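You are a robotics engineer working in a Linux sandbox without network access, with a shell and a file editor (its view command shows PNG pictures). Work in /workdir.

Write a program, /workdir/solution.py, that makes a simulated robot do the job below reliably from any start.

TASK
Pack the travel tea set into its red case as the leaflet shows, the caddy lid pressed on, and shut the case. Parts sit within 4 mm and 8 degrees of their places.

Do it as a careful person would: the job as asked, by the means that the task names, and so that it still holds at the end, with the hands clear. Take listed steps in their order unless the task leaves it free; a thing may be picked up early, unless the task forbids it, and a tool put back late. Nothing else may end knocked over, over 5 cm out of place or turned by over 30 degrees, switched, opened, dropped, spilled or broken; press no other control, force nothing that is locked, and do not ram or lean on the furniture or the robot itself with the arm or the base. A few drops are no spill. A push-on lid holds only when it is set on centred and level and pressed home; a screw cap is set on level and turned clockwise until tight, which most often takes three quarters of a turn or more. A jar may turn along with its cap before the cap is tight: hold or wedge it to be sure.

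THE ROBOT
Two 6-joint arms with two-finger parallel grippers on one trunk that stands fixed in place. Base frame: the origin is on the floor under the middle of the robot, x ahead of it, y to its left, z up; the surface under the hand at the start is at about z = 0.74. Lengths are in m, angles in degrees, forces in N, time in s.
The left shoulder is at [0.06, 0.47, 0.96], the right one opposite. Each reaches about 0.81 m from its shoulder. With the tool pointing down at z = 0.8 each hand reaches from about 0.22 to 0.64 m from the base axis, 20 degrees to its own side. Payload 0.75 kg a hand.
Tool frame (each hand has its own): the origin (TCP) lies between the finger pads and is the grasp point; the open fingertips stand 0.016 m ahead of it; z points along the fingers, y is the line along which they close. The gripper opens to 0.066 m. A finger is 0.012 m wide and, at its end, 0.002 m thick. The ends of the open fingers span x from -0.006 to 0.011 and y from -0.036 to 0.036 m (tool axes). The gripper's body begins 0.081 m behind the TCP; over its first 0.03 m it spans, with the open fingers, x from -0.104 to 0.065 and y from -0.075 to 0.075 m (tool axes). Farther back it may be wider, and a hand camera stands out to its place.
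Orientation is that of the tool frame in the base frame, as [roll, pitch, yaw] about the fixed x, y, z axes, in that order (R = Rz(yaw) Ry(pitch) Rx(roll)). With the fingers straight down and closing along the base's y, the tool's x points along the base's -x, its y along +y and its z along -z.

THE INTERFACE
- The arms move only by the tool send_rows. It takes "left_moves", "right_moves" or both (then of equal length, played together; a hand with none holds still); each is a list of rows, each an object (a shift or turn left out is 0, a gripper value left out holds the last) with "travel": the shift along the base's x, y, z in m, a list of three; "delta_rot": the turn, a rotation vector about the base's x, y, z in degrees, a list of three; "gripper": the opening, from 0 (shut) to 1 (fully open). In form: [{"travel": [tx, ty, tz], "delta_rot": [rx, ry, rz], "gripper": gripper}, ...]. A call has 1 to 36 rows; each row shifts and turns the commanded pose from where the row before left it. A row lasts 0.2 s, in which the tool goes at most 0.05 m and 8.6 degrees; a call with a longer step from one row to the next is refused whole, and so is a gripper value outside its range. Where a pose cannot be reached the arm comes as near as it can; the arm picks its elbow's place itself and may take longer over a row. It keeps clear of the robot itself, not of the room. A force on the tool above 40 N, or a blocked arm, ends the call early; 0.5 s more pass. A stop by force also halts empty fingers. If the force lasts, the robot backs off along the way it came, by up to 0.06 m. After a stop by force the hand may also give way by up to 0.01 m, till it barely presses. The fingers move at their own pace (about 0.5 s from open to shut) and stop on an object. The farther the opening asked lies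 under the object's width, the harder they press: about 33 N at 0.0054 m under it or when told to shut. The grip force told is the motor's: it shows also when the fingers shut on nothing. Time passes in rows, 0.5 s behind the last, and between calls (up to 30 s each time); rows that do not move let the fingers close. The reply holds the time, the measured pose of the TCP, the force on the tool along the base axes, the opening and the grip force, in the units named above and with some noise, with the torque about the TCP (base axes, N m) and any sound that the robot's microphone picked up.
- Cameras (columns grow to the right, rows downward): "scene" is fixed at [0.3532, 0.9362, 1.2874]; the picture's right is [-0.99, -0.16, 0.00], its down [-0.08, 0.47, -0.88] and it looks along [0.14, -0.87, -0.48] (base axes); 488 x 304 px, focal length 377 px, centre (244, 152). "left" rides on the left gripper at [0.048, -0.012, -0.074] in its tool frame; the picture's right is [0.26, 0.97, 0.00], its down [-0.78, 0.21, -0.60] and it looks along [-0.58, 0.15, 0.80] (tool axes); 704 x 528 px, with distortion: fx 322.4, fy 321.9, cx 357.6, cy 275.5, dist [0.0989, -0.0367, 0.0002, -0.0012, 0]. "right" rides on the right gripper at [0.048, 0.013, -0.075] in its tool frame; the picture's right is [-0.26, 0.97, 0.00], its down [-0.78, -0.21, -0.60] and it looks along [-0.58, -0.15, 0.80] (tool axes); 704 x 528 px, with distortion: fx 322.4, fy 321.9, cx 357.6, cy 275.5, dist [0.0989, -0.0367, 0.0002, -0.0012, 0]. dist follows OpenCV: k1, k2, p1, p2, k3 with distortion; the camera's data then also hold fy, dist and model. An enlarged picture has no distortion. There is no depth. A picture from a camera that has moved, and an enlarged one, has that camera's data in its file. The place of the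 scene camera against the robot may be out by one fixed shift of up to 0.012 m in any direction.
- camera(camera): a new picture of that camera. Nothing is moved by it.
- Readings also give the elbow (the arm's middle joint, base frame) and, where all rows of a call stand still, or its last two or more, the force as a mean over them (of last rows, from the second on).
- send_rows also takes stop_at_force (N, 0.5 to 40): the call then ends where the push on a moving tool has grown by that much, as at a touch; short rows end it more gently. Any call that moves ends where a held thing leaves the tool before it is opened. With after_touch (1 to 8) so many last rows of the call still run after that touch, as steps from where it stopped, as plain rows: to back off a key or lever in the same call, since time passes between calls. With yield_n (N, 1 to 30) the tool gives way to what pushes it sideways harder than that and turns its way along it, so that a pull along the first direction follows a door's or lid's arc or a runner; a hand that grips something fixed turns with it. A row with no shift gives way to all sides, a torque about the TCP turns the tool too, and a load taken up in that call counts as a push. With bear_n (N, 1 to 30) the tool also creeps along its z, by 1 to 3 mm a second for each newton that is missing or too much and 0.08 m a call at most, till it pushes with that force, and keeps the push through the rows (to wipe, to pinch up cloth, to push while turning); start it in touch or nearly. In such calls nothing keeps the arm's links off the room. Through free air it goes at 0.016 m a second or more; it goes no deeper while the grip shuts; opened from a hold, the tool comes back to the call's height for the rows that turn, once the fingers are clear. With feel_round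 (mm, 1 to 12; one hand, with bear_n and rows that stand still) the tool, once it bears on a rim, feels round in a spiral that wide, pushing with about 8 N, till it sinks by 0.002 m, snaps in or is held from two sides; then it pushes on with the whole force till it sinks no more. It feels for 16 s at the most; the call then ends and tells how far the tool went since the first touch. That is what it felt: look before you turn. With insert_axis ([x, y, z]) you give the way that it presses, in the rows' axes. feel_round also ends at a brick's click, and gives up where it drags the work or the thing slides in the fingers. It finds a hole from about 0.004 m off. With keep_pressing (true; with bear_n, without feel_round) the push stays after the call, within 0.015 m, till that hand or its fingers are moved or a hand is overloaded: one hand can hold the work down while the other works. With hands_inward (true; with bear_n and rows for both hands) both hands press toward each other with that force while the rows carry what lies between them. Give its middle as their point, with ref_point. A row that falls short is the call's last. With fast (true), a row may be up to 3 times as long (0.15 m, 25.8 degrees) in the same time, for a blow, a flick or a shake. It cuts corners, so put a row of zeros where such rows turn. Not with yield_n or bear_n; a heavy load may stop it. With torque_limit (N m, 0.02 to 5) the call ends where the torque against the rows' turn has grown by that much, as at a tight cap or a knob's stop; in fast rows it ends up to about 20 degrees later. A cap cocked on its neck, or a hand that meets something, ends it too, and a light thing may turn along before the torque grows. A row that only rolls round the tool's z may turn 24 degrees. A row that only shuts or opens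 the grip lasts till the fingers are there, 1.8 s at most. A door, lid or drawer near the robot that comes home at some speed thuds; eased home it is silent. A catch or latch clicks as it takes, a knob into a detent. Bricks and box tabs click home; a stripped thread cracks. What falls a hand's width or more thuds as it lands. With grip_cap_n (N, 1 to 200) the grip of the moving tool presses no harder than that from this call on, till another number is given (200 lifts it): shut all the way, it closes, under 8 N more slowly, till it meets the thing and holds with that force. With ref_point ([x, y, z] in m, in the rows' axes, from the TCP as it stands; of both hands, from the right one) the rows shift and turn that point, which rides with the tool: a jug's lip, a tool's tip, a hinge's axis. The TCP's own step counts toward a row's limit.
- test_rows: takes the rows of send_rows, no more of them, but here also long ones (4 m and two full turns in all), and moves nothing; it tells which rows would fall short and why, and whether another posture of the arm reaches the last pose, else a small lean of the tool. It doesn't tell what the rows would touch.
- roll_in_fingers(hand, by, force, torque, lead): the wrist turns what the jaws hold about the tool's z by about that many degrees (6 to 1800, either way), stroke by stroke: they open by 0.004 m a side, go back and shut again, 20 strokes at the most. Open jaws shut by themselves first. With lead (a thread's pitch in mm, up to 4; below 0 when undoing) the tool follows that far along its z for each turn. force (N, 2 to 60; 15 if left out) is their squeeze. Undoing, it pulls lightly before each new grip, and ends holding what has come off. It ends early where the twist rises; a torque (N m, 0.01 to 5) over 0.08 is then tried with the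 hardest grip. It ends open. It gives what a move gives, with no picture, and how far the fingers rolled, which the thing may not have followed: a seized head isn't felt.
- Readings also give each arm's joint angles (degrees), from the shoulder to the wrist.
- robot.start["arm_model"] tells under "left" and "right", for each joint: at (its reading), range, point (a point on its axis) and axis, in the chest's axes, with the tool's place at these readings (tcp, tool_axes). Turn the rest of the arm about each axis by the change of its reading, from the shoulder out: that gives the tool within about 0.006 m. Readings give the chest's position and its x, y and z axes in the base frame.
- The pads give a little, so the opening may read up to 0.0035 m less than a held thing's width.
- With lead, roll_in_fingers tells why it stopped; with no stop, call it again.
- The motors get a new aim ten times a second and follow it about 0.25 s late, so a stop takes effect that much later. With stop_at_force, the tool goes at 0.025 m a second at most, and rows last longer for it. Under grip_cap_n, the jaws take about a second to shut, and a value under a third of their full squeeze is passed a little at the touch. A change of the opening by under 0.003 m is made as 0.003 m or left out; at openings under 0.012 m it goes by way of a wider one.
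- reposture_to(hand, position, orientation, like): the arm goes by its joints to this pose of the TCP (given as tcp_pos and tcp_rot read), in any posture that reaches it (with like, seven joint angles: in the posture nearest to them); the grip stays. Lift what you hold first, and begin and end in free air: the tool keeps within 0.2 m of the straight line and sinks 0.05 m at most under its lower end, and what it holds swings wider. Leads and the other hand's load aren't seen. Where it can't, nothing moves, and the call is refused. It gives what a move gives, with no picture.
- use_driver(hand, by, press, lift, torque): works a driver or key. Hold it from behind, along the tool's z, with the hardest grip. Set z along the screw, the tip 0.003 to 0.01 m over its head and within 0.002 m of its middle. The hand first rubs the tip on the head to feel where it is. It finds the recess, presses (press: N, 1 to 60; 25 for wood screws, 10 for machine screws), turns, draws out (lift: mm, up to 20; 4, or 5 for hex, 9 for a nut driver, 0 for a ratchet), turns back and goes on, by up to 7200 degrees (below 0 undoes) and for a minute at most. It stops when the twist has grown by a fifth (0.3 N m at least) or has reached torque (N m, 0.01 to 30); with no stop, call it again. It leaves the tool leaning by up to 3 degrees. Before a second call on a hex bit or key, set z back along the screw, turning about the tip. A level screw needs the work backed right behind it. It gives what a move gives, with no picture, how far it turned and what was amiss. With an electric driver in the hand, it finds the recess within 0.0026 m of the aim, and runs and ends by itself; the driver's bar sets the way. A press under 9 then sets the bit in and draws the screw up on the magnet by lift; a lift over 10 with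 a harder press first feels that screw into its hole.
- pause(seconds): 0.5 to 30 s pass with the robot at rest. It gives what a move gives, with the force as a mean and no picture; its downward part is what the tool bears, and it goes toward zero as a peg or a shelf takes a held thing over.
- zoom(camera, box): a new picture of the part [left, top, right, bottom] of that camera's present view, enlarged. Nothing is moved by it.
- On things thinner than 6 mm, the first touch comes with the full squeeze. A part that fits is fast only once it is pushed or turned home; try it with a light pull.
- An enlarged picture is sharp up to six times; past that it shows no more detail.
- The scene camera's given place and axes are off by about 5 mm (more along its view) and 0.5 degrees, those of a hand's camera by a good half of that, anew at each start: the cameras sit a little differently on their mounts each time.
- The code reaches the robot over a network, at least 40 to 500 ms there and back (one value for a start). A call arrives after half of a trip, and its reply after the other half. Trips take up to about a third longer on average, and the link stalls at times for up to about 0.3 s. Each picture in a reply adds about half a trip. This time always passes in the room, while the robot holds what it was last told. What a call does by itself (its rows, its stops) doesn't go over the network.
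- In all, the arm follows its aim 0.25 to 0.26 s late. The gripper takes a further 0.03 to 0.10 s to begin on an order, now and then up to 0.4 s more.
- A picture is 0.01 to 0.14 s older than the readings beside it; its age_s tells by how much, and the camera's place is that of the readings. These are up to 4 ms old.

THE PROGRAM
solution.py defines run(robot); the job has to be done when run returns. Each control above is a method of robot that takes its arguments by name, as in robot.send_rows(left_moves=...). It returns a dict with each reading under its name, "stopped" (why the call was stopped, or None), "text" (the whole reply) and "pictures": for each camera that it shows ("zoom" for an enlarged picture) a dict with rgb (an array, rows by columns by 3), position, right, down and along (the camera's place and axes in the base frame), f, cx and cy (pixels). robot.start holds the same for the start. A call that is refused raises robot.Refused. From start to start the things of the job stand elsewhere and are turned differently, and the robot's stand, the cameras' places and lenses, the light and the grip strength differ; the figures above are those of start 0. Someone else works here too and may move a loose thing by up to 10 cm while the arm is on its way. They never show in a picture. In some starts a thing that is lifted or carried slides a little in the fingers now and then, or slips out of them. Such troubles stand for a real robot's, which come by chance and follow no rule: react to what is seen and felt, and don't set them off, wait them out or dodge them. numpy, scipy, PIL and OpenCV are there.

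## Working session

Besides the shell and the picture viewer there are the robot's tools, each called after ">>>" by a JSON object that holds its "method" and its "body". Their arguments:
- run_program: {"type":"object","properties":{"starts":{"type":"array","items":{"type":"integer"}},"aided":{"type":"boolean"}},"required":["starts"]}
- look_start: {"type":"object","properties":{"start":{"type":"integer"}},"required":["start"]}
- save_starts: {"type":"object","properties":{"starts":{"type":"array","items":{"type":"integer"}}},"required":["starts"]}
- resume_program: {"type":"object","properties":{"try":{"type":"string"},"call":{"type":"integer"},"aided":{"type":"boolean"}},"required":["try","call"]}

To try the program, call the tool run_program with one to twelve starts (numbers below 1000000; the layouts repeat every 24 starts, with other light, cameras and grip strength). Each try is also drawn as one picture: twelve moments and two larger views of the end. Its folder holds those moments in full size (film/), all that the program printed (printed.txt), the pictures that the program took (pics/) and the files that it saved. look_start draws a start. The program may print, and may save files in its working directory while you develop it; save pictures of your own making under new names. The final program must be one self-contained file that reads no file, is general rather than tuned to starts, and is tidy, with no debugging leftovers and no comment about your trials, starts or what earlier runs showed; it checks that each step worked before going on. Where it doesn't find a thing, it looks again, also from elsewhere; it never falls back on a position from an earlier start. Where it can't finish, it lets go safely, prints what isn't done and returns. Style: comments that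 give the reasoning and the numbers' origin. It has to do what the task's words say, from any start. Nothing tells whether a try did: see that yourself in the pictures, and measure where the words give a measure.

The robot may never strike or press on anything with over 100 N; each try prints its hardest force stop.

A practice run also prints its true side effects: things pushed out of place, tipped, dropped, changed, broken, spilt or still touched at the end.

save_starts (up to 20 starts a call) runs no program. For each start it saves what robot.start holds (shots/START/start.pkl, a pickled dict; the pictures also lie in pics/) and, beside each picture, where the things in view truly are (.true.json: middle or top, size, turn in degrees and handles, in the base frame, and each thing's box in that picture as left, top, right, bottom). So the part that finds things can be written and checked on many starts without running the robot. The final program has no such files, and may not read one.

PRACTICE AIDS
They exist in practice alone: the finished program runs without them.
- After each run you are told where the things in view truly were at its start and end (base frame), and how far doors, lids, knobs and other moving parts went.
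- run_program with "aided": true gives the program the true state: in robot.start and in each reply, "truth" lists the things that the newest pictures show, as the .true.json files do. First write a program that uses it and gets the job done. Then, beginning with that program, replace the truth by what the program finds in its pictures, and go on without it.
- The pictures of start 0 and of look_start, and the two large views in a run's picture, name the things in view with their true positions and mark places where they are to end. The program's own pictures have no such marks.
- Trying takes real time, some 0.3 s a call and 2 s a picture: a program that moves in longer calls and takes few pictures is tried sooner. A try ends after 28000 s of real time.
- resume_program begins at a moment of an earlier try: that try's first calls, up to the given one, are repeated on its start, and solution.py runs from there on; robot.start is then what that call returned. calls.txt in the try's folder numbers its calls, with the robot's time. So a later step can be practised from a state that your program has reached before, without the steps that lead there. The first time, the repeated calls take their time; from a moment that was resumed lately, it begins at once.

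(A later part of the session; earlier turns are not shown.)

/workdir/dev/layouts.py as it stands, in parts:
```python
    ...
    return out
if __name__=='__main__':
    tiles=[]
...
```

View /workdir/dev/sc0.png

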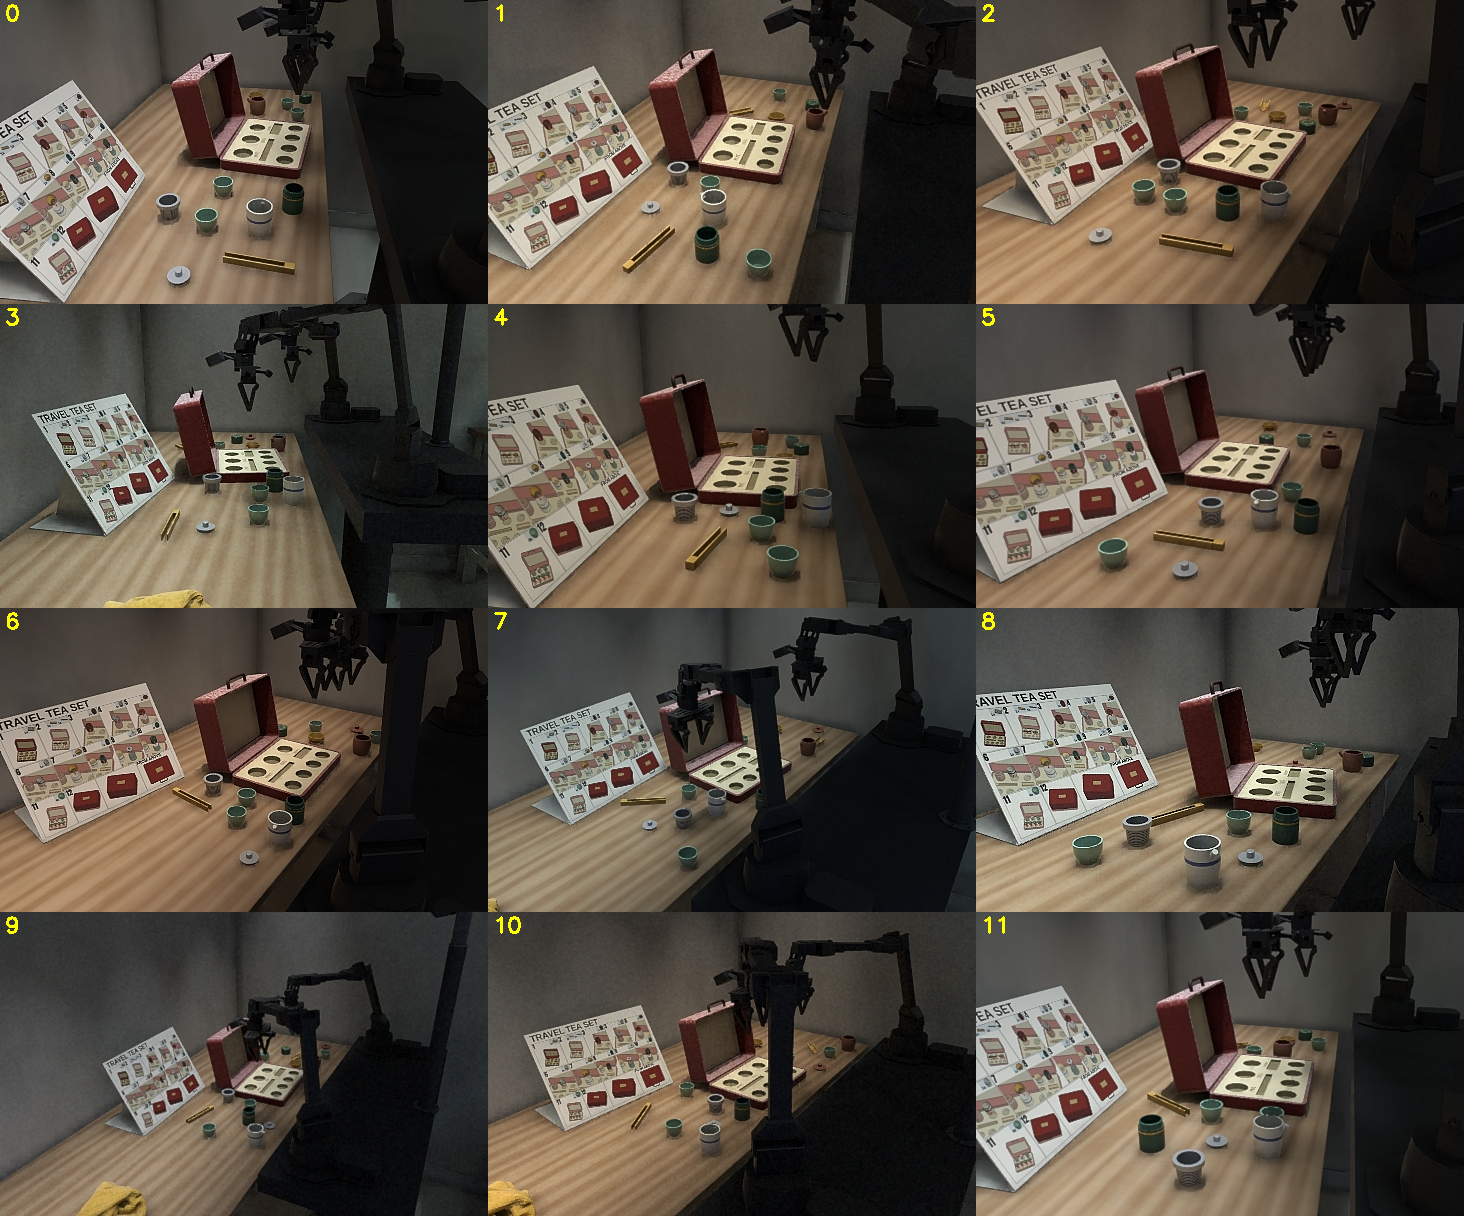

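View /workdir/dev/sc1.png

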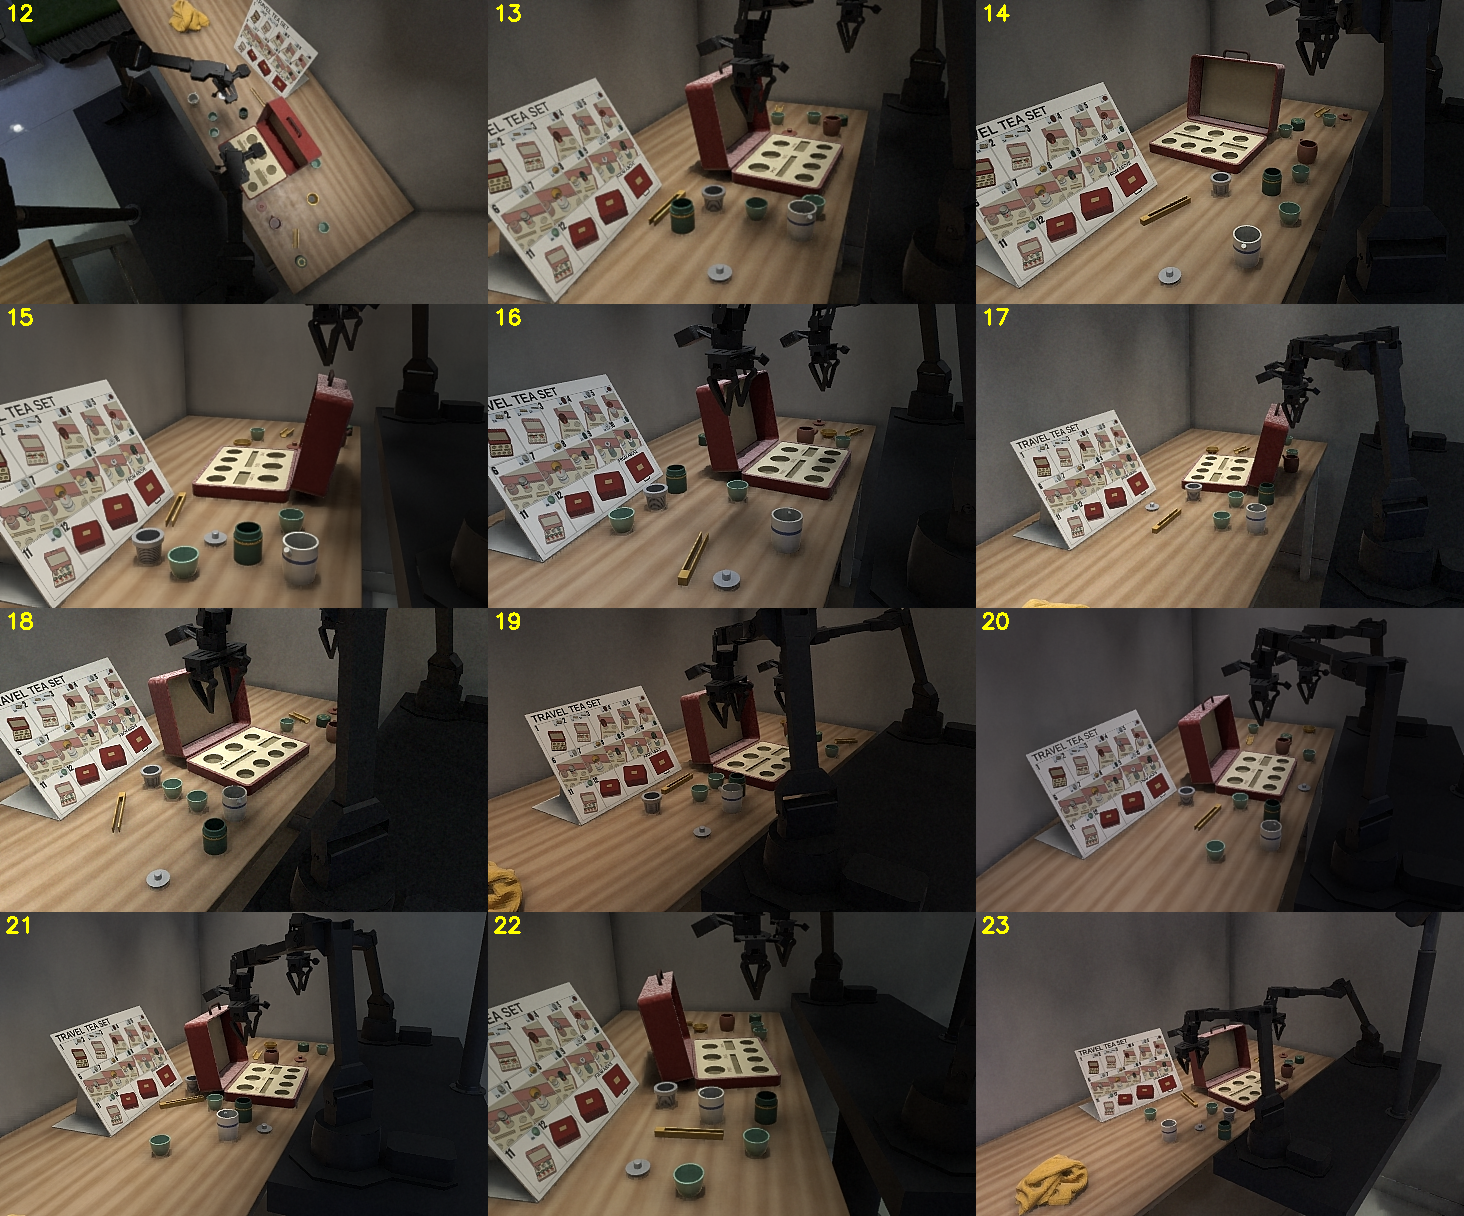

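```bash
cd /workdir; cat > solution.py <<'E'
import numpy as np, cv2
def run(robot):
    boxes=[[0,70,190,240]]
    for y in (100,140,175):
        for x in (0,55,110):
            boxes.append([x,y,x+80,y+55])
    boxes += [[90,195,210,280],[190,195,330,285],[230,130,400,215]]
    for i,b in enumerate(boxes):
        r=robot.zoom(camera='scene',box=b)
        p=r['pictures']['zoom']
        print({k:(v.shape if k=='rgb' else v) for k,v in p.items()})
    print(r['text'], r.keys())
    print([a for a in dir(robot) if not a.startswith('_')])
E
```

```text
(no output)
```

>>> {"method": "run_program", "body": {"starts": [8], "aided": true}}

```text
start 8: the program ran to its end; ended at 3 s after 13 calls; force stops 0; side effects: none; picture: runs/004_start8/film.png
truly, at the start (base frame, m): tea case middle [0.448, -0.129, 0.756], turned -74.0 degrees; clay teapot middle [0.372, -0.426, 0.769], turned 101.0 degrees; infuser basket middle [0.583, 0.288, 0.762], turned -93.0 degrees; teapot lid middle [0.526, -0.374, 0.752], turned 102.0 degrees; porcelain jug middle [0.4, 0.344, 0.774], turned -114.0 degrees; brass strainer middle [0.737, -0.519, 0.752], turned 21.0 degrees; small tea caddy middle [0.352, 0.136, 0.77], turned 108.0 degrees; caddy stopper middle [0.369, 0.247, 0.75], turned 78.0 degrees; small tea cup middle [0.446, 0.147, 0.758], turned 155.0 degrees; small tea cup middle [0.607, 0.385, 0.758], turned 22.0 degrees; small tea cup middle [0.529, -0.51, 0.758], turned 19.0 degrees; small tea cup middle [0.526, -0.592, 0.758], turned -4.0 degrees; bamboo tongs middle [0.595, 0.151, 0.748], turned 72.0 degrees; bamboo scoop middle [0.752, -0.302, 0.748], turned 80.0 degrees; caddy lid middle [0.345, -0.519, 0.756], turned -165.0 degrees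; tea case lid middle [0.634, -0.076, 0.874], turned to 102.0 degrees (shut 0.0, open 102.0)
truly, at the end (base frame, m): tea case middle [0.448, -0.129, 0.756], turned -74.0 degrees; clay teapot middle [0.372, -0.426, 0.769], turned 101.0 degrees; infuser basket middle [0.583, 0.288, 0.762], turned -93.0 degrees; teapot lid middle [0.526, -0.374, 0.752], turned 102.0 degrees; porcelain jug middle [0.4, 0.344, 0.774], turned -114.0 degrees; brass strainer middle [0.737, -0.519, 0.752], turned 21.0 degrees; small tea caddy middle [0.352, 0.136, 0.77], turned 108.0 degrees; caddy stopper middle [0.369, 0.247, 0.75], turned 78.0 degrees; small tea cup middle [0.446, 0.147, 0.758], turned 155.0 degrees; small tea cup middle [0.607, 0.385, 0.758], turned 22.0 degrees; small tea cup middle [0.529, -0.51, 0.758], turned 19.0 degrees; small tea cup middle [0.526, -0.592, 0.758], turned -4.0 degrees; bamboo tongs middle [0.595, 0.151, 0.748], turned 72.0 degrees; bamboo scoop middle [0.752, -0.302, 0.748], turned 80.0 degrees; caddy lid middle [0.345, -0.519, 0.756], turned -165.0 degrees; tea case lid middle [0.634, -0.076, 0.874], turned to 102.0 degrees (shut 0.0, open 102.0)
truly, parts that move: tea case lid turns from 0 (shut) to 102 (open) degrees: 102 at the start, 102 to 102 on the way, 102 at the end
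: (304, 488, 3)}
{'position': array([0.0822, 0.8312, 1.0885]), 'right': array([-0.8621, -0.5067,  0.    ]), 'down': array([-0.1243,  0.2116, -0.9694]), 'along': array([ 0.4912, -0.8358, -0.2454]), 'f': 2308.3, 'cx': 1348.7, 'cy': 66.3, 'age_s': 0.097, 'rgb': (304, 488, 3)}
{'position': array([0.0822, 0.8312, 1.0885]), 'right': array([-0.8621, -0.5067,  0.    ]), 'down': array([-0.1243,  0.2116, -0.9694]), 'along': array([ 0.4912, -0.8358, -0.2454]), 'f': 2308.3, 'cx': 1067.6, 'cy': 66.3, 'age_s': 0.06, 'rgb': (304, 488, 3)}
{'position': array([0.0822, 0.8312, 1.0885]), 'right': array([-0.8621, -0.5067,  0.    ]), 'down': array([-0.1243,  0.2116, -0.9694]), 'along': array([ 0.4912, -0.8358, -0.2454]), 'f': 2308.3, 'cx': 763.6, 'cy': 66.3, 'age_s': 0.07, 'rgb': (304, 488, 3)}
{'position': array([0.0822, 0.8312, 1.0885]), 'right': array([-0.8621, -0.5067,  0.    ]), 'down': array([-0.1243,  0.2116, -0.9694]), 'along': array([ 0.4912, -0.8358, -0.2454]), 'f': 2308.3, 'cx': 1348.7, 'cy': -127.1, 'age_s': 0.099, 'rgb': (304, 488, 3)}
{'position': array([0.0822, 0.8312, 1.0885]), 'right': array([-0.8621, -0.5067,  0.    ]), 'down': array([-0.1243,  0.2116, -0.9694]), 'along': array([ 0.4912, -0.8358, -0.2454]), 'f': 2308.3, 'cx': 1067.6, 'cy': -127.1, 'age_s': 0.109, 'rgb': (304, 488, 3)}
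{'position': array([0.0822, 0.8312, 1.0885]), 'right': array([-0.8621, -0.5067,  0.    ]), 'down': array([-0.1243,  0.2116, -0.9694]), 'along': array([ 0.4912, -0.8358, -0.2454]), 'f': 2308.3, 'cx': 763.6, 'cy': -127.1, 'age_s': 0.062, 'rgb': (304, 488, 3)}
{'position': array([0.0822, 0.8312, 1.0885]), 'right': array([-0.8621, -0.5067,  0.    ]), 'down': array([-0.1243,  0.2116, -0.9694]), 'along': array([ 0.4912, -0.8358, -0.2454]), 'f': 1493.6, 'cx': 580.2, 'cy': -153.8, 'age_s': 0.082, 'rgb': (304, 488, 3)}
{'position': array([0.0822, 0.8312, 1.0885]), 'right': array([-0.8621, -0.5067,  0.    ]), 'down': array([-0.1243,  0.2116, -0.9694]), 'along': array([ 0.4912, -0.8358, -0.2454]), 'f': 1410.6, 'cx': 190.0, 'cy': -145.2, 'age_s': 0.101, 'rgb': (304, 488, 3)}
{'position': array([0.0822, 0.8312, 1.0885]), 'right': array([-0.8621, -0.5067,  0.    ]), 'down': array([-0.1243,  0.2116, -0.9694]), 'along': array([ 0.4912, -0.8358, -0.2454]), 'f': 1198.8, 'cx': 40.2, 'cy': 93.2, 'age_s': 0.111, 'rgb': (304, 488, 3)}
2.87 times; it has an f, cx and cy of its own dict_keys(['stopped', 'text', '2.87 times; it has an f, cx and cy of its own', 'truth', 'pictures'])
['Refused', 'start']
```

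```bash
cd /workdir; ls -R runs/004_start8; cat runs/004_start8/calls.txt; python3 -c "
import cv2,numpy as np,glob
f=sorted(glob.glob('runs/004_start8/pics/*zoom*.png'));print(f)
ims=[cv2.imread(x) for x in f]
cv2.imwrite('dev/leaf.png',np.vstack([np.hstack(ims[1+i*3:4+i*3]) for i in range(3)]))
cv2.imwrite('dev/parts.png',cv2.resize(np.vstack([np.hstack([ims[0],ims[10]]),np.hstack(ims[11:13])]),None,fx=1.5,fy=1.5,interpolation=cv2.INTER_CUBIC))
"
```

```text
runs/004_start8:
calls.txt
film
film.png
pics
printed.txt
solution.py

runs/004_start8/film:
00_0s.png
01_0s.png
02_0s.png
03_0s.png
04_0s.png
05_0s.png
06_3s.png
07_3s.png
08_3s.png
09_3s.png
10_3s.png
11_3s.png

runs/004_start8/pics:
000_left.json
000_left.png
000_right.json
000_right.png
000_scene.json
000_scene.png
001_zoom.json
001_zoom.png
002_zoom.json
002_zoom.png
003_zoom.json
003_zoom.png
004_zoom.json
004_zoom.png
005_zoom.json
005_zoom.png
006_zoom.json
006_zoom.png
007_zoom.json
007_zoom.png
008_zoom.json
008_zoom.png
009_zoom.json
009_zoom.png
010_zoom.json
010_zoom.png
011_zoom.json
011_zoom.png
012_zoom.json
012_zoom.png
013_zoom.json
013_zoom.png
1 0.1 s zoom
2 0.3 s zoom
3 0.6 s zoom
4 0.8 s zoom
5 1.0 s zoom
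6 1.2 s zoom
7 1.4 s zoom
8 1.6 s zoom
9 1.9 s zoom
10 2.1 s zoom
11 2.3 s zoom
12 2.5 s zoom
13 2.7 s zoom
['runs/004_start8/pics/001_zoom.png', 'runs/004_start8/pics/002_zoom.png', 'runs/004_start8/pics/003_zoom.png', 'runs/004_start8/pics/004_zoom.png', 'runs/004_start8/pics/005_zoom.png', 'runs/004_start8/pics/006_zoom.png', 'runs/004_start8/pics/007_zoom.png', 'runs/004_start8/pics/008_zoom.png', 'runs/004_start8/pics/009_zoom.png', 'runs/004_start8/pics/010_zoom.png', 'runs/004_start8/pics/011_zoom.png', 'runs/004_start8/pics/012_zoom.png', 'runs/004_start8/pics/013_zoom.png']
```

View /workdir/dev/leaf.png

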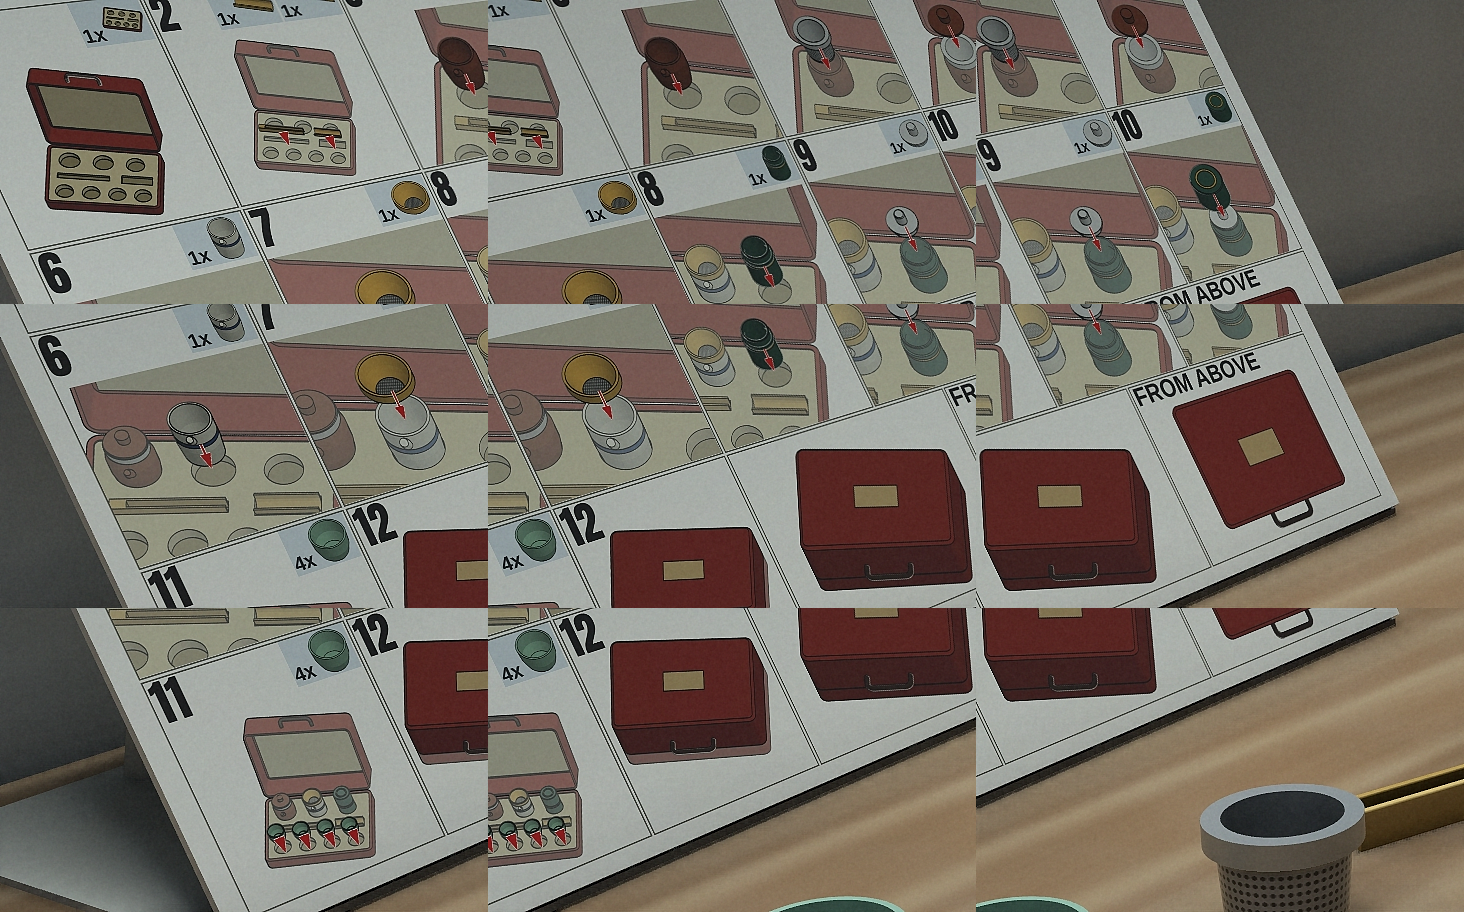

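View /workdir/dev/parts.png

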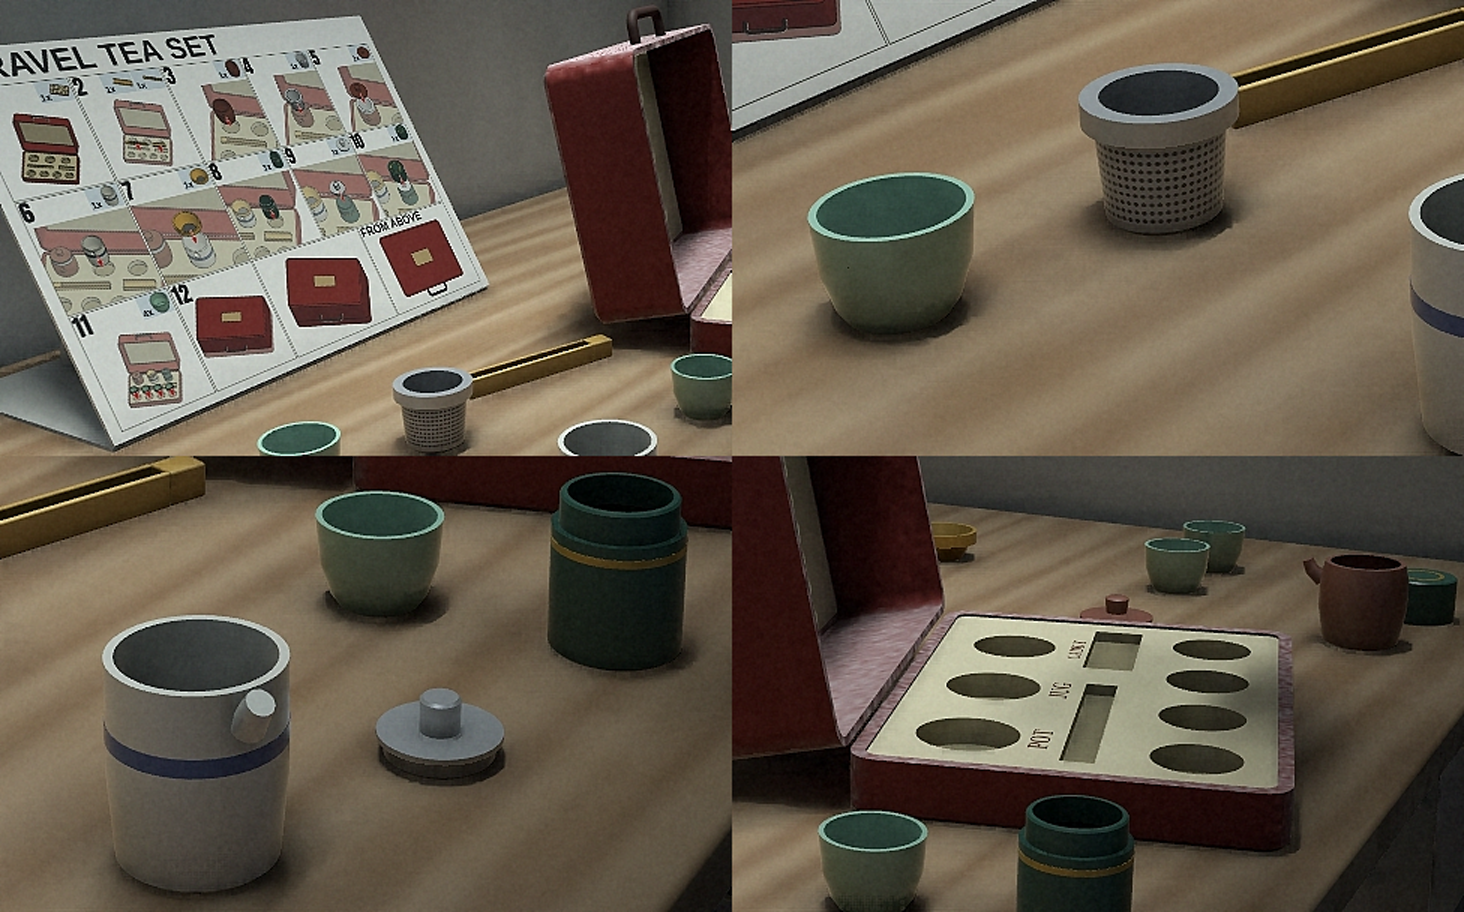

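View /workdir/runs/004_start8/film.png

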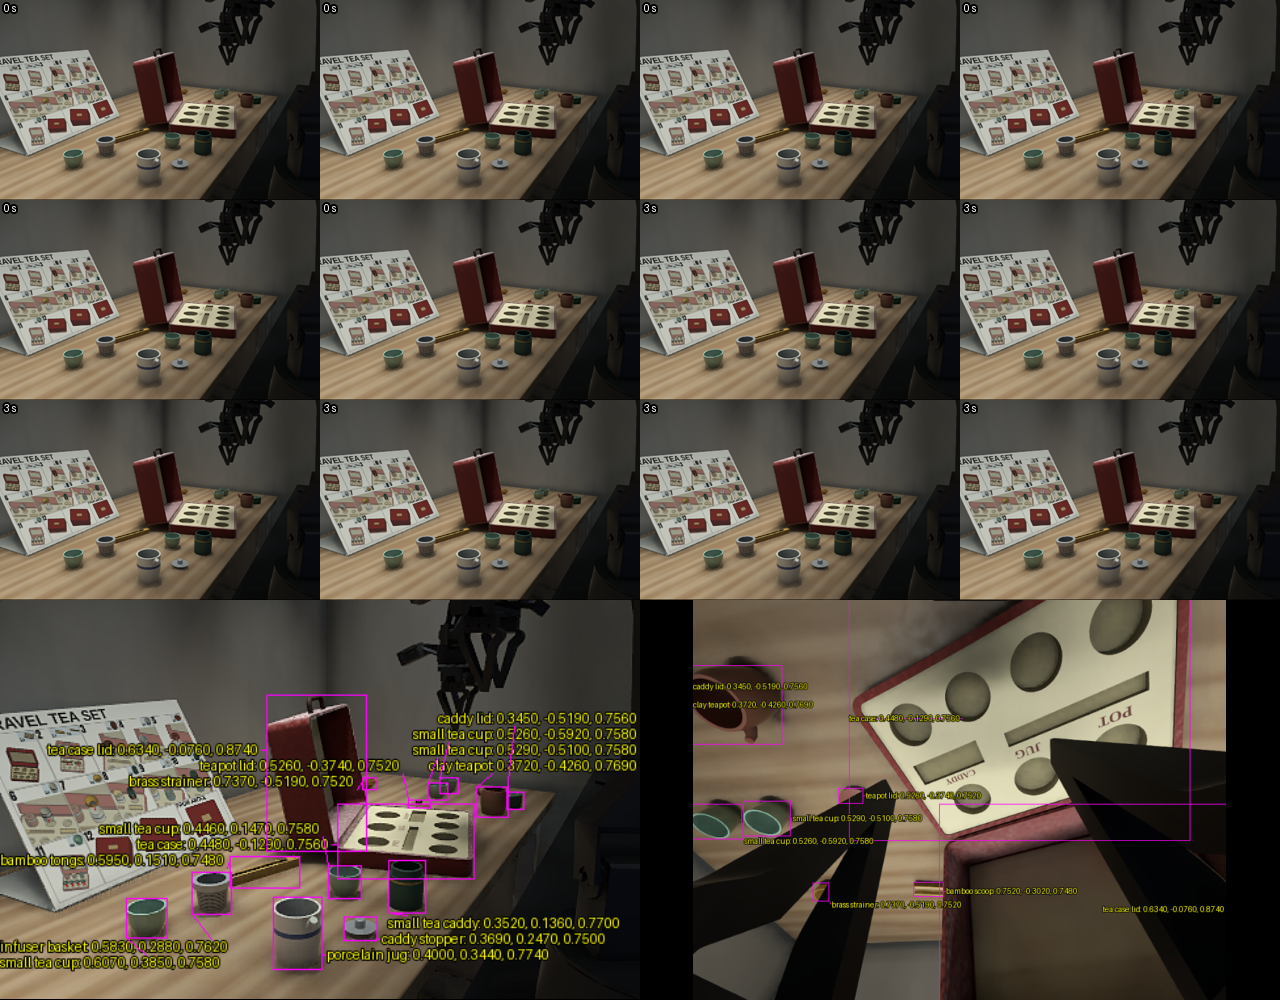

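```bash
cd /workdir; cat > solution.py <<'E'
import numpy as np, cv2, pickle, time
from scipy.spatial.transform import Rotation as Ro
def run(robot):
    log=[]
    def mv(h,t=(0,0,0),r=(0,0,0),n=None,still=0,**k):
        n=n or int(max(np.linalg.norm(t)/.03,np.linalg.norm(r)/8))+1
        rows=[dict(travel=list(np.array(t)/n),delta_rot=list(np.array(r)/n),**k) for i in range(n)]+[dict(travel=[0,0,0])]*still
        t0=time.time()
        o=robot.send_rows(**{h+'_moves':rows})
        print(h,t,r,'->',o[h+'_tcp_pos'],o[h+'_tcp_rot'],o[h+'_force'],o['clock'],list(o['pictures']),round(time.time()-t0,2))
        log.append(o);return o
    def pic(h):
        t0=time.time()
        o=robot.camera(camera=h);log.append(o);print('pic',round(time.time()-t0,2));return o
    print(robot.start['right_tcp_pos'],robot.start['left_tcp_pos'])
    o=mv('right');print(o['text'],o.keys())
    mv('right');mv('right')
    o=pic('right');print(o['text'],o.keys(),o.get('truth'))
    for i in range(6): mv('right',(0.001,0,0))
    for i in range(6): mv('right',(-0.001,0,0))
    for i in range(6): mv('right',(0,0,-0.002))
    for i in range(6): mv('right',(0,0,0.002))
    mv('right',(0,0,-0.08));pic('right')
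    mv('right')
    mv('right',(0,0,-0.06));pic('right')
    mv('right',gripper=0.5);pic('right')
    mv('right',gripper=0.0);pic('right')
    mv('right',(0,0,0.06),gripper=1.0);pic('right')
    mv('right',(0.05,-0.36,0));pic('right')
    mv('right',(0.1,0,-0.05));pic('right')
    mv('right',(0.1,0,-0.02));pic('right')
    mv('left',(0.0,0.05,-0.15));pic('left')
    mv('left',(0.1,0.05,-0.04));pic('left')
    pickle.dump(log,open('log.pkl','wb'))
E
```

```text
(no output)
```

>>> {"method": "run_program", "body": {"starts": [0], "aided": true}}

```text
start 0: the program ran to its end; ended at 40 s after 49 calls; force stops 0; side effects: none; picture: runs/005_start0/film.png
truly, at the start (base frame, m): tea case middle [0.438, -0.104, 0.756], turned -96.0 degrees; clay teapot middle [0.518, -0.385, 0.769], turned 83.0 degrees; infuser basket middle [0.633, 0.264, 0.762], turned -30.0 degrees; porcelain jug middle [0.423, 0.277, 0.774], turned -10.0 degrees; brass strainer middle [0.537, -0.533, 0.752], turned -65.0 degrees; small tea caddy middle [0.355, 0.192, 0.77], turned 179.0 degrees; caddy stopper middle [0.554, 0.441, 0.75], turned -139.0 degrees; small tea cup middle [0.529, 0.155, 0.758], turned -111.0 degrees; small tea cup middle [0.538, 0.291, 0.758], turned -4.0 degrees; small tea cup middle [0.403, -0.448, 0.758], turned 43.0 degrees; small tea cup middle [0.362, -0.351, 0.758], turned 74.0 degrees; bamboo tongs middle [0.412, 0.387, 0.748], turned -5.0 degrees; bamboo scoop middle [0.639, -0.421, 0.748], turned 52.0 degrees; caddy lid middle [0.336, -0.537, 0.756], turned 107.0 degrees; tea case lid middle [0.631, -0.123, 0.874], turned to 102.0 degrees (shut 0.0, open 102.0)
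truly, at the end (base frame, m): tea case middle [0.438, -0.104, 0.756], turned -96.0 degrees; clay teapot middle [0.518, -0.385, 0.769], turned 83.0 degrees; infuser basket middle [0.633, 0.264, 0.762], turned -30.0 degrees; porcelain jug middle [0.423, 0.277, 0.774], turned -10.0 degrees; brass strainer middle [0.537, -0.533, 0.752], turned -65.0 degrees; small tea caddy middle [0.355, 0.192, 0.77], turned 179.0 degrees; caddy stopper middle [0.554, 0.441, 0.75], turned -139.0 degrees; small tea cup middle [0.529, 0.155, 0.758], turned -111.0 degrees; small tea cup middle [0.538, 0.291, 0.758], turned -4.0 degrees; small tea cup middle [0.403, -0.448, 0.758], turned 43.0 degrees; small tea cup middle [0.362, -0.351, 0.758], turned 74.0 degrees; bamboo tongs middle [0.412, 0.387, 0.748], turned -5.0 degrees; bamboo scoop middle [0.639, -0.421, 0.748], turned 52.0 degrees; caddy lid middle [0.336, -0.537, 0.756], turned 107.0 degrees; tea case lid middle [0.631, -0.123, 0.874], turned to 102.0 degrees (shut 0.0, open 102.0); leaflet middle [0.838, 0.325, 0.873], turned -87.0 degrees
truly, parts that move: tea case lid turns from 0 (shut) to 102 (open) degrees: 102 at the start, 102 to 102 on the way, 102 at the end
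-179.2, -0.8, -179.8] [8.4, 11.3, 4.8] 14.0 [] 0.42
right (0, 0, -0.002) (0, 0, 0) -> [0.3458, -0.0675, 0.9892] [-179.2, -0.8, -179.8] [9.1, 11.3, 3.7] 14.8 [] 0.42
right (0, 0, -0.002) (0, 0, 0) -> [0.3461, -0.0671, 0.9888] [-179.3, -0.7, -179.8] [8.1, 9.9, 3.7] 15.7 [] 0.45
right (0, 0, -0.002) (0, 0, 0) -> [0.3459, -0.0675, 0.986] [-179.2, -0.7, -179.8] [7.7, 10.3, 3.5] 16.5 [] 0.43
right (0, 0, -0.002) (0, 0, 0) -> [0.346, -0.0672, 0.9846] [-179.3, -0.7, -179.8] [7.7, 10.0, 4.4] 17.3 [] 0.51
right (0, 0, 0.002) (0, 0, 0) -> [0.3458, -0.0674, 0.9845] [-179.3, -0.7, -179.8] [-1.1, 0.3, -1.7] 18.2 [] 0.42
right (0, 0, 0.002) (0, 0, 0) -> [0.3451, -0.0684, 0.9848] [-179.0, -0.9, -179.8] [-2.4, -3.8, -3.1] 19.0 [] 0.44
right (0, 0, 0.002) (0, 0, 0) -> [0.3448, -0.0684, 0.9864] [-178.9, -1.0, -179.8] [-5.7, -7.9, -6.1] 19.8 [] 0.42
right (0, 0, 0.002) (0, 0, 0) -> [0.3446, -0.0688, 0.9876] [-178.8, -1.0, -179.8] [-4.8, -7.3, -6.1] 20.6 [] 0.43
right (0, 0, 0.002) (0, 0, 0) -> [0.3446, -0.0692, 0.989] [-178.8, -1.0, -179.8] [-5.0, -6.2, -7.3] 21.4 [] 0.43
right (0, 0, 0.002) (0, 0, 0) -> [0.3448, -0.0688, 0.9921] [-178.9, -1.0, -179.8] [-6.0, -7.6, -6.5] 22.3 [] 0.43
right (0, 0, -0.08) (0, 0, 0) -> [0.345, -0.0677, 0.9251] [180.0, -0.2, -179.7] [1.7, 1.1, 5.5] 23.5 [] 0.75
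pic 0.78
right (0, 0, 0) (0, 0, 0) -> [0.3451, -0.0676, 0.9246] [180.0, -0.2, -179.7] [1.5, 2.3, 4.6] 24.4 [] 0.42
right (0, 0, -0.06) (0, 0, 0) -> [0.3443, -0.0682, 0.8649] [180.0, -0.2, -179.7] [1.7, 1.1, 4.6] 25.7 [] 0.6
pic 0.79
right (0, 0, 0) (0, 0, 0) -> [0.3436, -0.0681, 0.8636] [-179.8, -0.1, -179.8] [-1.5, -1.6, 3.4] 26.9 [] 0.54
pic 0.74
right (0, 0, 0) (0, 0, 0) -> [0.3431, -0.0682, 0.8627] [-179.8, -0.1, -179.8] [2.5, 4.0, 3.4] 28.2 [] 0.58
pic 0.88
right (0, 0, 0.06) (0, 0, 0) -> [0.3421, -0.0704, 0.9053] [-177.8, -1.5, -179.8] [-0.8, 0.7, -7.2] 29.6 [] 0.63
pic 0.83
right (0.05, -0.36, 0) (0, 0, 0) -> [0.3937, -0.426, 0.9189] [-180.0, -1.3, -180.0] [11.7, 1.6, -0.7] 33.0 [] 1.55
pic 0.76
right (0.1, 0, -0.05) (0, 0, 0) -> [0.4881, -0.4272, 0.8694] [179.9, -0.9, -179.6] [-11.9, -0.6, 0.4] 34.5 [] 0.74
pic 0.83
right (0.1, 0, -0.02) (0, 0, 0) -> [0.5884, -0.4262, 0.8485] [179.9, -1.0, -179.7] [-16.8, -1.3, -0.2] 36.1 [] 0.74
pic 0.86
left (0.0, 0.05, -0.15) (0, 0, 0) -> [0.3599, 0.2596, 0.9161] [-179.9, -0.3, 179.8] [0.1, -1.0, 5.3] 38.1 [] 0.97
pic 0.82
left (0.1, 0.05, -0.04) (0, 0, 0) -> [0.4565, 0.3137, 0.8712] [179.9, -0.9, -180.0] [-10.1, 4.1, 0.3] 39.7 [] 0.76
pic 0.92
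```

```bash
cd /workdir; d=$(ls -d runs/*|tail -1); ls $d $d/pics; cut -c1-600 $d/printed.txt
```

```text
runs/005_start0:
calls.txt
film
film.png
log.pkl
pics
printed.txt
solution.py

runs/005_start0/pics:
000_left.json
000_left.png
000_right.json
000_right.png
000_scene.json
000_scene.png
004_right.json
004_right.png
034_right.json
034_right.png
037_right.json
037_right.png
039_right.json
039_right.png
042_right.json
042_right.png
044_right.json
044_right.png
046_right.json
046_right.png
049_right.json
049_right.png
051_right.json
051_right.png
053_left.json
053_left.png
056_left.json
056_left.png
[0.3445, -0.0673, 0.9969] [0.3608, 0.2104, 1.059]
right (0, 0, 0) (0, 0, 0) -> [0.3445, -0.0673, 0.9969] [-179.2, -0.7, -179.7] [-0.6, 0.7, 0.4] 0.8 [] 0.42
clock: 0.8
left_tcp_pos: [0.3604, 0.21, 1.059]
left_tcp_rot: [179.6, -0.7, 179.8]
left_force: [0.6, -1.3, 1.7]
left_mean force: [1.06, -1.22, 1.13]
left_torque: [0.08, -0.04, 0.02]
left_opening: 0.066
left_finger_force: 0.1
left_joint angles: [40.8, 7.9, 0.0, 80.2, 0.2, 92.7, 40.6]
left_elbow: [0.1359, 0.404, 1.2491]
right_tcp_pos: [0.3445, -0.0673, 0.9969]
right_tcp_rot: [-179.2, -0.7, -179.7]
right_force: [-0.6, 0.7, 0.4]
right_mean force: [0.07, 0.18, 0.14]
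right_torque: [-0.17, 0.05, 0.02]
right_opening: 0.066
right_finger_force: 0.1
right_joint angles: [54.7, 28.8, 0.0, 60.7, 0.1, 91.5, 54.4]
right_elbow: [0.1742, -0.3092, 1.1941]
right joints allow a turn about the tool's z of: [120.0, -230.0]
chest position: [0.0001, -0.0003, 0.9601]
chest axes: [[1.0, 0.0, 0.0], [0.0, 1.0, 0.0], [0.0, 0.0, 1.0]] dict_keys(['stopped', 'text', 'clock', 'left_tcp_pos', 'left_tcp_rot', 'left_force', 'left_mean force', 'left_torque', 'left_opening', 'left_finger_force', 'left_joint angles', 'left_elbow', 'right_tcp_pos', 'right_tcp_rot', 'right_force', 'right_mean force', 'right_torque', 'right_opening', 'right_finger_force', 'right_joint angles', 'right_elbow', "right joints allow a turn about the tool's z of", 'chest position', 'chest axes', 'truth', 'pictures'])
right (0, 0, 0) (0, 0, 0) -> [0.3445, -0.0673, 0.9969] [-179.2, -0.7, -179.7] [-0.1, 0.0, -0.5] 1.6 [] 0.43
right (0, 0, 0) (0, 0, 0) -> [0.3445, -0.0673, 0.9969] [-179.2, -0.7, -179.7] [0.6, 0.1, -0.3] 2.4 [] 0.42
pic 0.81
taken dict_keys(['stopped', 'text', 'taken', 'truth', 'pictures']) [{'name': 'tea case', 'centre': [0.438, -0.104, 0.756], 'size': [0.316, 0.226, 0.032], 'yaw': -96.0, 'tilt': 0, 'foot_top_z': [0.74, 0.772]}, {'name': 'clay teapot', 'centre': [0.518, -0.385, 0.769], 'size': [0.06, 0.074, 0.059], 'yaw': 83.0, 'tilt': 0, 'foot_top_z': [0.74, 0.799]}, {'name': 'infuser basket', 'centre': [0.633, 0.264, 0.762], 'size': [0.054, 0.054, 0.045], 'yaw': -30.0, 'tilt': 0, 'foot_top_z': [0.74, 0.785]}, {'name': 'porcelain jug', 'centre': [0.423, 0.277, 0.774], 'size': [0.056, 0.066, 0.067], 'yaw': -10.0,
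right (0.001, 0, 0) (0, 0, 0) -> [0.3446, -0.0673, 0.9969] [-179.3, -0.7, -179.7] [-6.0, -7.3, -2.4] 3.4 [] 0.45
right (0.001, 0, 0) (0, 0, 0) -> [0.3446, -0.0672, 0.997] [-179.3, -0.7, -179.7] [-4.6, -6.8, -4.0] 4.2 [] 0.4
right (0.001, 0, 0) (0, 0, 0) -> [0.3449, -0.0671, 0.9977] [-179.3, -0.6, -179.7] [-6.2, -9.5, -3.6] 5.0 [] 0.43
right (0.001, 0, 0) (0, 0, 0) -> [0.3461, -0.0679, 0.9977] [-179.4, -0.6, -179.7] [-10.8, -12.4, -5.7] 5.8 [] 0.5
right (0.001, 0, 0) (0, 0, 0) -> [0.3469, -0.0674, 0.9989] [-179.5, -0.5, -179.7] [-10.9, -15.1, -5.2] 6.7 [] 0.41
right (0.001, 0, 0) (0, 0, 0) -> [0.3483, -0.0679, 0.9992] [-179.5, -0.5, -179.7] [-10.9, -14.8, -5.6] 7.5 [] 0.41
right (-0.001, 0, 0) (0, 0, 0) -> [0.3484, -0.0678, 0.9993] [-179.5, -0.5, -179.7] [-7.7, -9.3, -4.3] 8.3 [] 0.4
right (-0.001, 0, 0) (0, 0, 0) -> [0.3484, -0.0678, 0.9994] [-179.5, -0.5, -179.7] [-2.3, -3.8, 0.0] 9.1 [] 0.42
right (-0.001, 0, 0) (0, 0, 0) -> [0.3486, -0.0674, 0.9992] [-179.6, -0.5, -179.7] [4.2, 6.6, 4.3] 9.9 [] 0.46
right (-0.001, 0, 0) (0, 0, 0) -> [0.3485, -0.0675, 0.999] [-179.6, -0.5, -179.8] [5.4, 5.4, 3.8] 10.7 [] 0.44
right (-0.001, 0, 0) (0, 0, 0) -> [0.347, -0.0676, 0.9973] [-179.4, -0.6, -179.8] [6.9, 8.6, 4.8] 11.6 [] 0.5
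right (-0.001, 0, 0) (0, 0, 0) -> [0.3467, -0.0674, 0.9972] [-179.3, -0.6, -179.8] [6.3, 8.3, 4.7] 12.4 [] 0.41
right (0, 0, -0.002) (0, 0, 0) -> [0.3459, -0.0674, 0.993] [-179.2, -0.7, -179.8] [9.0, 12.0, 3.5] 13.2 [] 0.42
right (0, 0, -0.002) (0, 0, 0) -> [0.3461, -0.0676, 0.9912] [-179.2, -0.8, -179.8] [8.4, 11.3, 4.8] 14.0 [] 0.42
right (0, 0, -0.002) (0, 0, 0) -> [0.3458, -0.0675, 0.9892] [-179.2, -0.8, -179.8] [9.1, 11.3, 3.7] 14.8 [] 0.42
right (0, 0, -0.002) (0, 0, 0) -> [0.3461, -0.0671, 0.9888] [-179.3, -0.7, -179.8] [8.1, 9.9, 3.7] 15.7 [] 0.45
right (0, 0, -0.002) (0, 0, 0) -> [0.3459, -0.0675, 0.986] [-179.2, -0.7, -179.8] [7.7, 10.3, 3.5] 16.5 [] 0.43
right (0, 0, -0.002) (0, 0, 0) -> [0.346, -0.0672, 0.9846] [-179.3, -0.7, -179.8] [7.7, 10.0, 4.4] 17.3 [] 0.51
right (0, 0, 0.002) (0, 0, 0) -> [0.3458, -0.0674, 0.9845] [-179.3, -0.7, -179.8] [-1.1, 0.3, -1.7] 18.2 [] 0.42
right (0, 0, 0.002) (0, 0, 0) -> [0.3451, -0.0684, 0.9848] [-179.0, -0.9, -179.8] [-2.4, -3.8, -3.1] 19.0 [] 0.44
right (0, 0, 0.002) (0, 0, 0) -> [0.3448, -0.0684, 0.9864] [-178.9, -1.0, -179.8] [-5.7, -7.9, -6.1] 19.8 [] 0.42
right (0, 0, 0.002) (0, 0, 0) -> [0.3446, -0.0688, 0.9876] [-178.8, -1.0, -179.8] [-4.8, -7.3, -6.1] 20.6 [] 0.43
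right (0, 0, 0.002) (0, 0, 0) -> [0.3446, -0.0692, 0.989] [-178.8, -1.0, -179.8] [-5.0, -6.2, -7.3] 21.4 [] 0.43
right (0, 0, 0.002) (0, 0, 0) -> [0.3448, -0.0688, 0.9921] [-178.9, -1.0, -179.8] [-6.0, -7.6, -6.5] 22.3 [] 0.43
right (0, 0, -0.08) (0, 0, 0) -> [0.345, -0.0677, 0.9251] [180.0, -0.2, -179.7] [1.7, 1.1, 5.5] 23.5 [] 0.75
pic 0.78
right (0, 0, 0) (0, 0, 0) -> [0.3451, -0.0676, 0.9246] [180.0, -0.2, -179.7] [1.5, 2.3, 4.6] 24.4 [] 0.42
right (0, 0, -0.06) (0, 0, 0) -> [0.3443, -0.0682, 0.8649] [180.0, -0.2, -179.7] [1.7, 1.1, 4.6] 25.7 [] 0.6
pic 0.79
right (0, 0, 0) (0, 0, 0) -> [0.3436, -0.0681, 0.8636] [-179.8, -0.1, -179.8] [-1.5, -1.6, 3.4] 26.9 [] 0.54
pic 0.74
right (0, 0, 0) (0, 0, 0) -> [0.3431, -0.0682, 0.8627] [-179.8, -0.1, -179.8] [2.5, 4.0, 3.4] 28.2 [] 0.58
pic 0.88
right (0, 0, 0.06) (0, 0, 0) -> [0.3421, -0.0704, 0.9053] [-177.8, -1.5, -179.8] [-0.8, 0.7, -7.2] 29.6 [] 0.63
pic 0.83
right (0.05, -0.36, 0) (0, 0, 0) -> [0.3937, -0.426, 0.9189] [-180.0, -1.3, -180.0] [11.7, 1.6, -0.7] 33.0 [] 1.55
pic 0.76
right (0.1, 0, -0.05) (0, 0, 0) -> [0.4881, -0.4272, 0.8694] [179.9, -0.9, -179.6] [-11.9, -0.6, 0.4] 34.5 [] 0.74
pic 0.83
right (0.1, 0, -0.02) (0, 0, 0) -> [0.5884, -0.4262, 0.8485] [179.9, -1.0, -179.7] [-16.8, -1.3, -0.2] 36.1 [] 0.74
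pic 0.86
left (0.0, 0.05, -0.15) (0, 0, 0) -> [0.3599, 0.2596, 0.9161] [-179.9, -0.3, 179.8] [0.1, -1.0, 5.3] 38.1 [] 0.97
pic 0.82
left (0.1, 0.05, -0.04) (0, 0, 0) -> [0.4565, 0.3137, 0.8712] [179.9, -0.9, -180.0] [-10.1, 4.1, 0.3] 39.7 [] 0.76
pic 0.92
```

```bash
cd /workdir; cat > dev/mont.py <<'E'
import cv2,numpy as np,sys
def mont(files,out,cols=2,scale=1.0,gamma=1.0):
    ims=[cv2.imread(f) if isinstance(f,str) else f for f in files]
    h=max(i.shape[0] for i in ims);w=max(i.shape[1] for i in ims)
    T=[]
    for f,i in zip(files,ims):
        t=np.zeros((h,w,3),np.uint8);t[:i.shape[0],:i.shape[1]]=i
        if gamma!=1:t=(255*(t/255.)**gamma).astype(np.uint8)
        t=cv2.resize(t,None,fx=scale,fy=scale,interpolation=cv2.INTER_AREA if scale<1 else cv2.INTER_CUBIC)
        if isinstance(f,str):cv2.putText(t,f.split('/')[-1],(3,12),0,.45,(0,255,255))
        T.append(t)
    while len(T)%cols:T.append(np.zeros_like(T[0]))
    cv2.imwrite(out,np.vstack([np.hstack(T[i:i+cols]) for i in range(0,len(T),cols)]))
if __name__=='__main__':
    mont(sys.argv[4:],'/workdir/dev/m.png',int(sys.argv[1]),float(sys.argv[2]),float(sys.argv[3]))
E
cd runs/005_start0/pics; python3 ../../../dev/mont.py 3 0.7 0.7 034_right.png 037_right.png 039_right.png 042_right.png 046_right.png 049_right.png 051_right.png 053_left.png 056_left.png
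```

```text
(no output)
```

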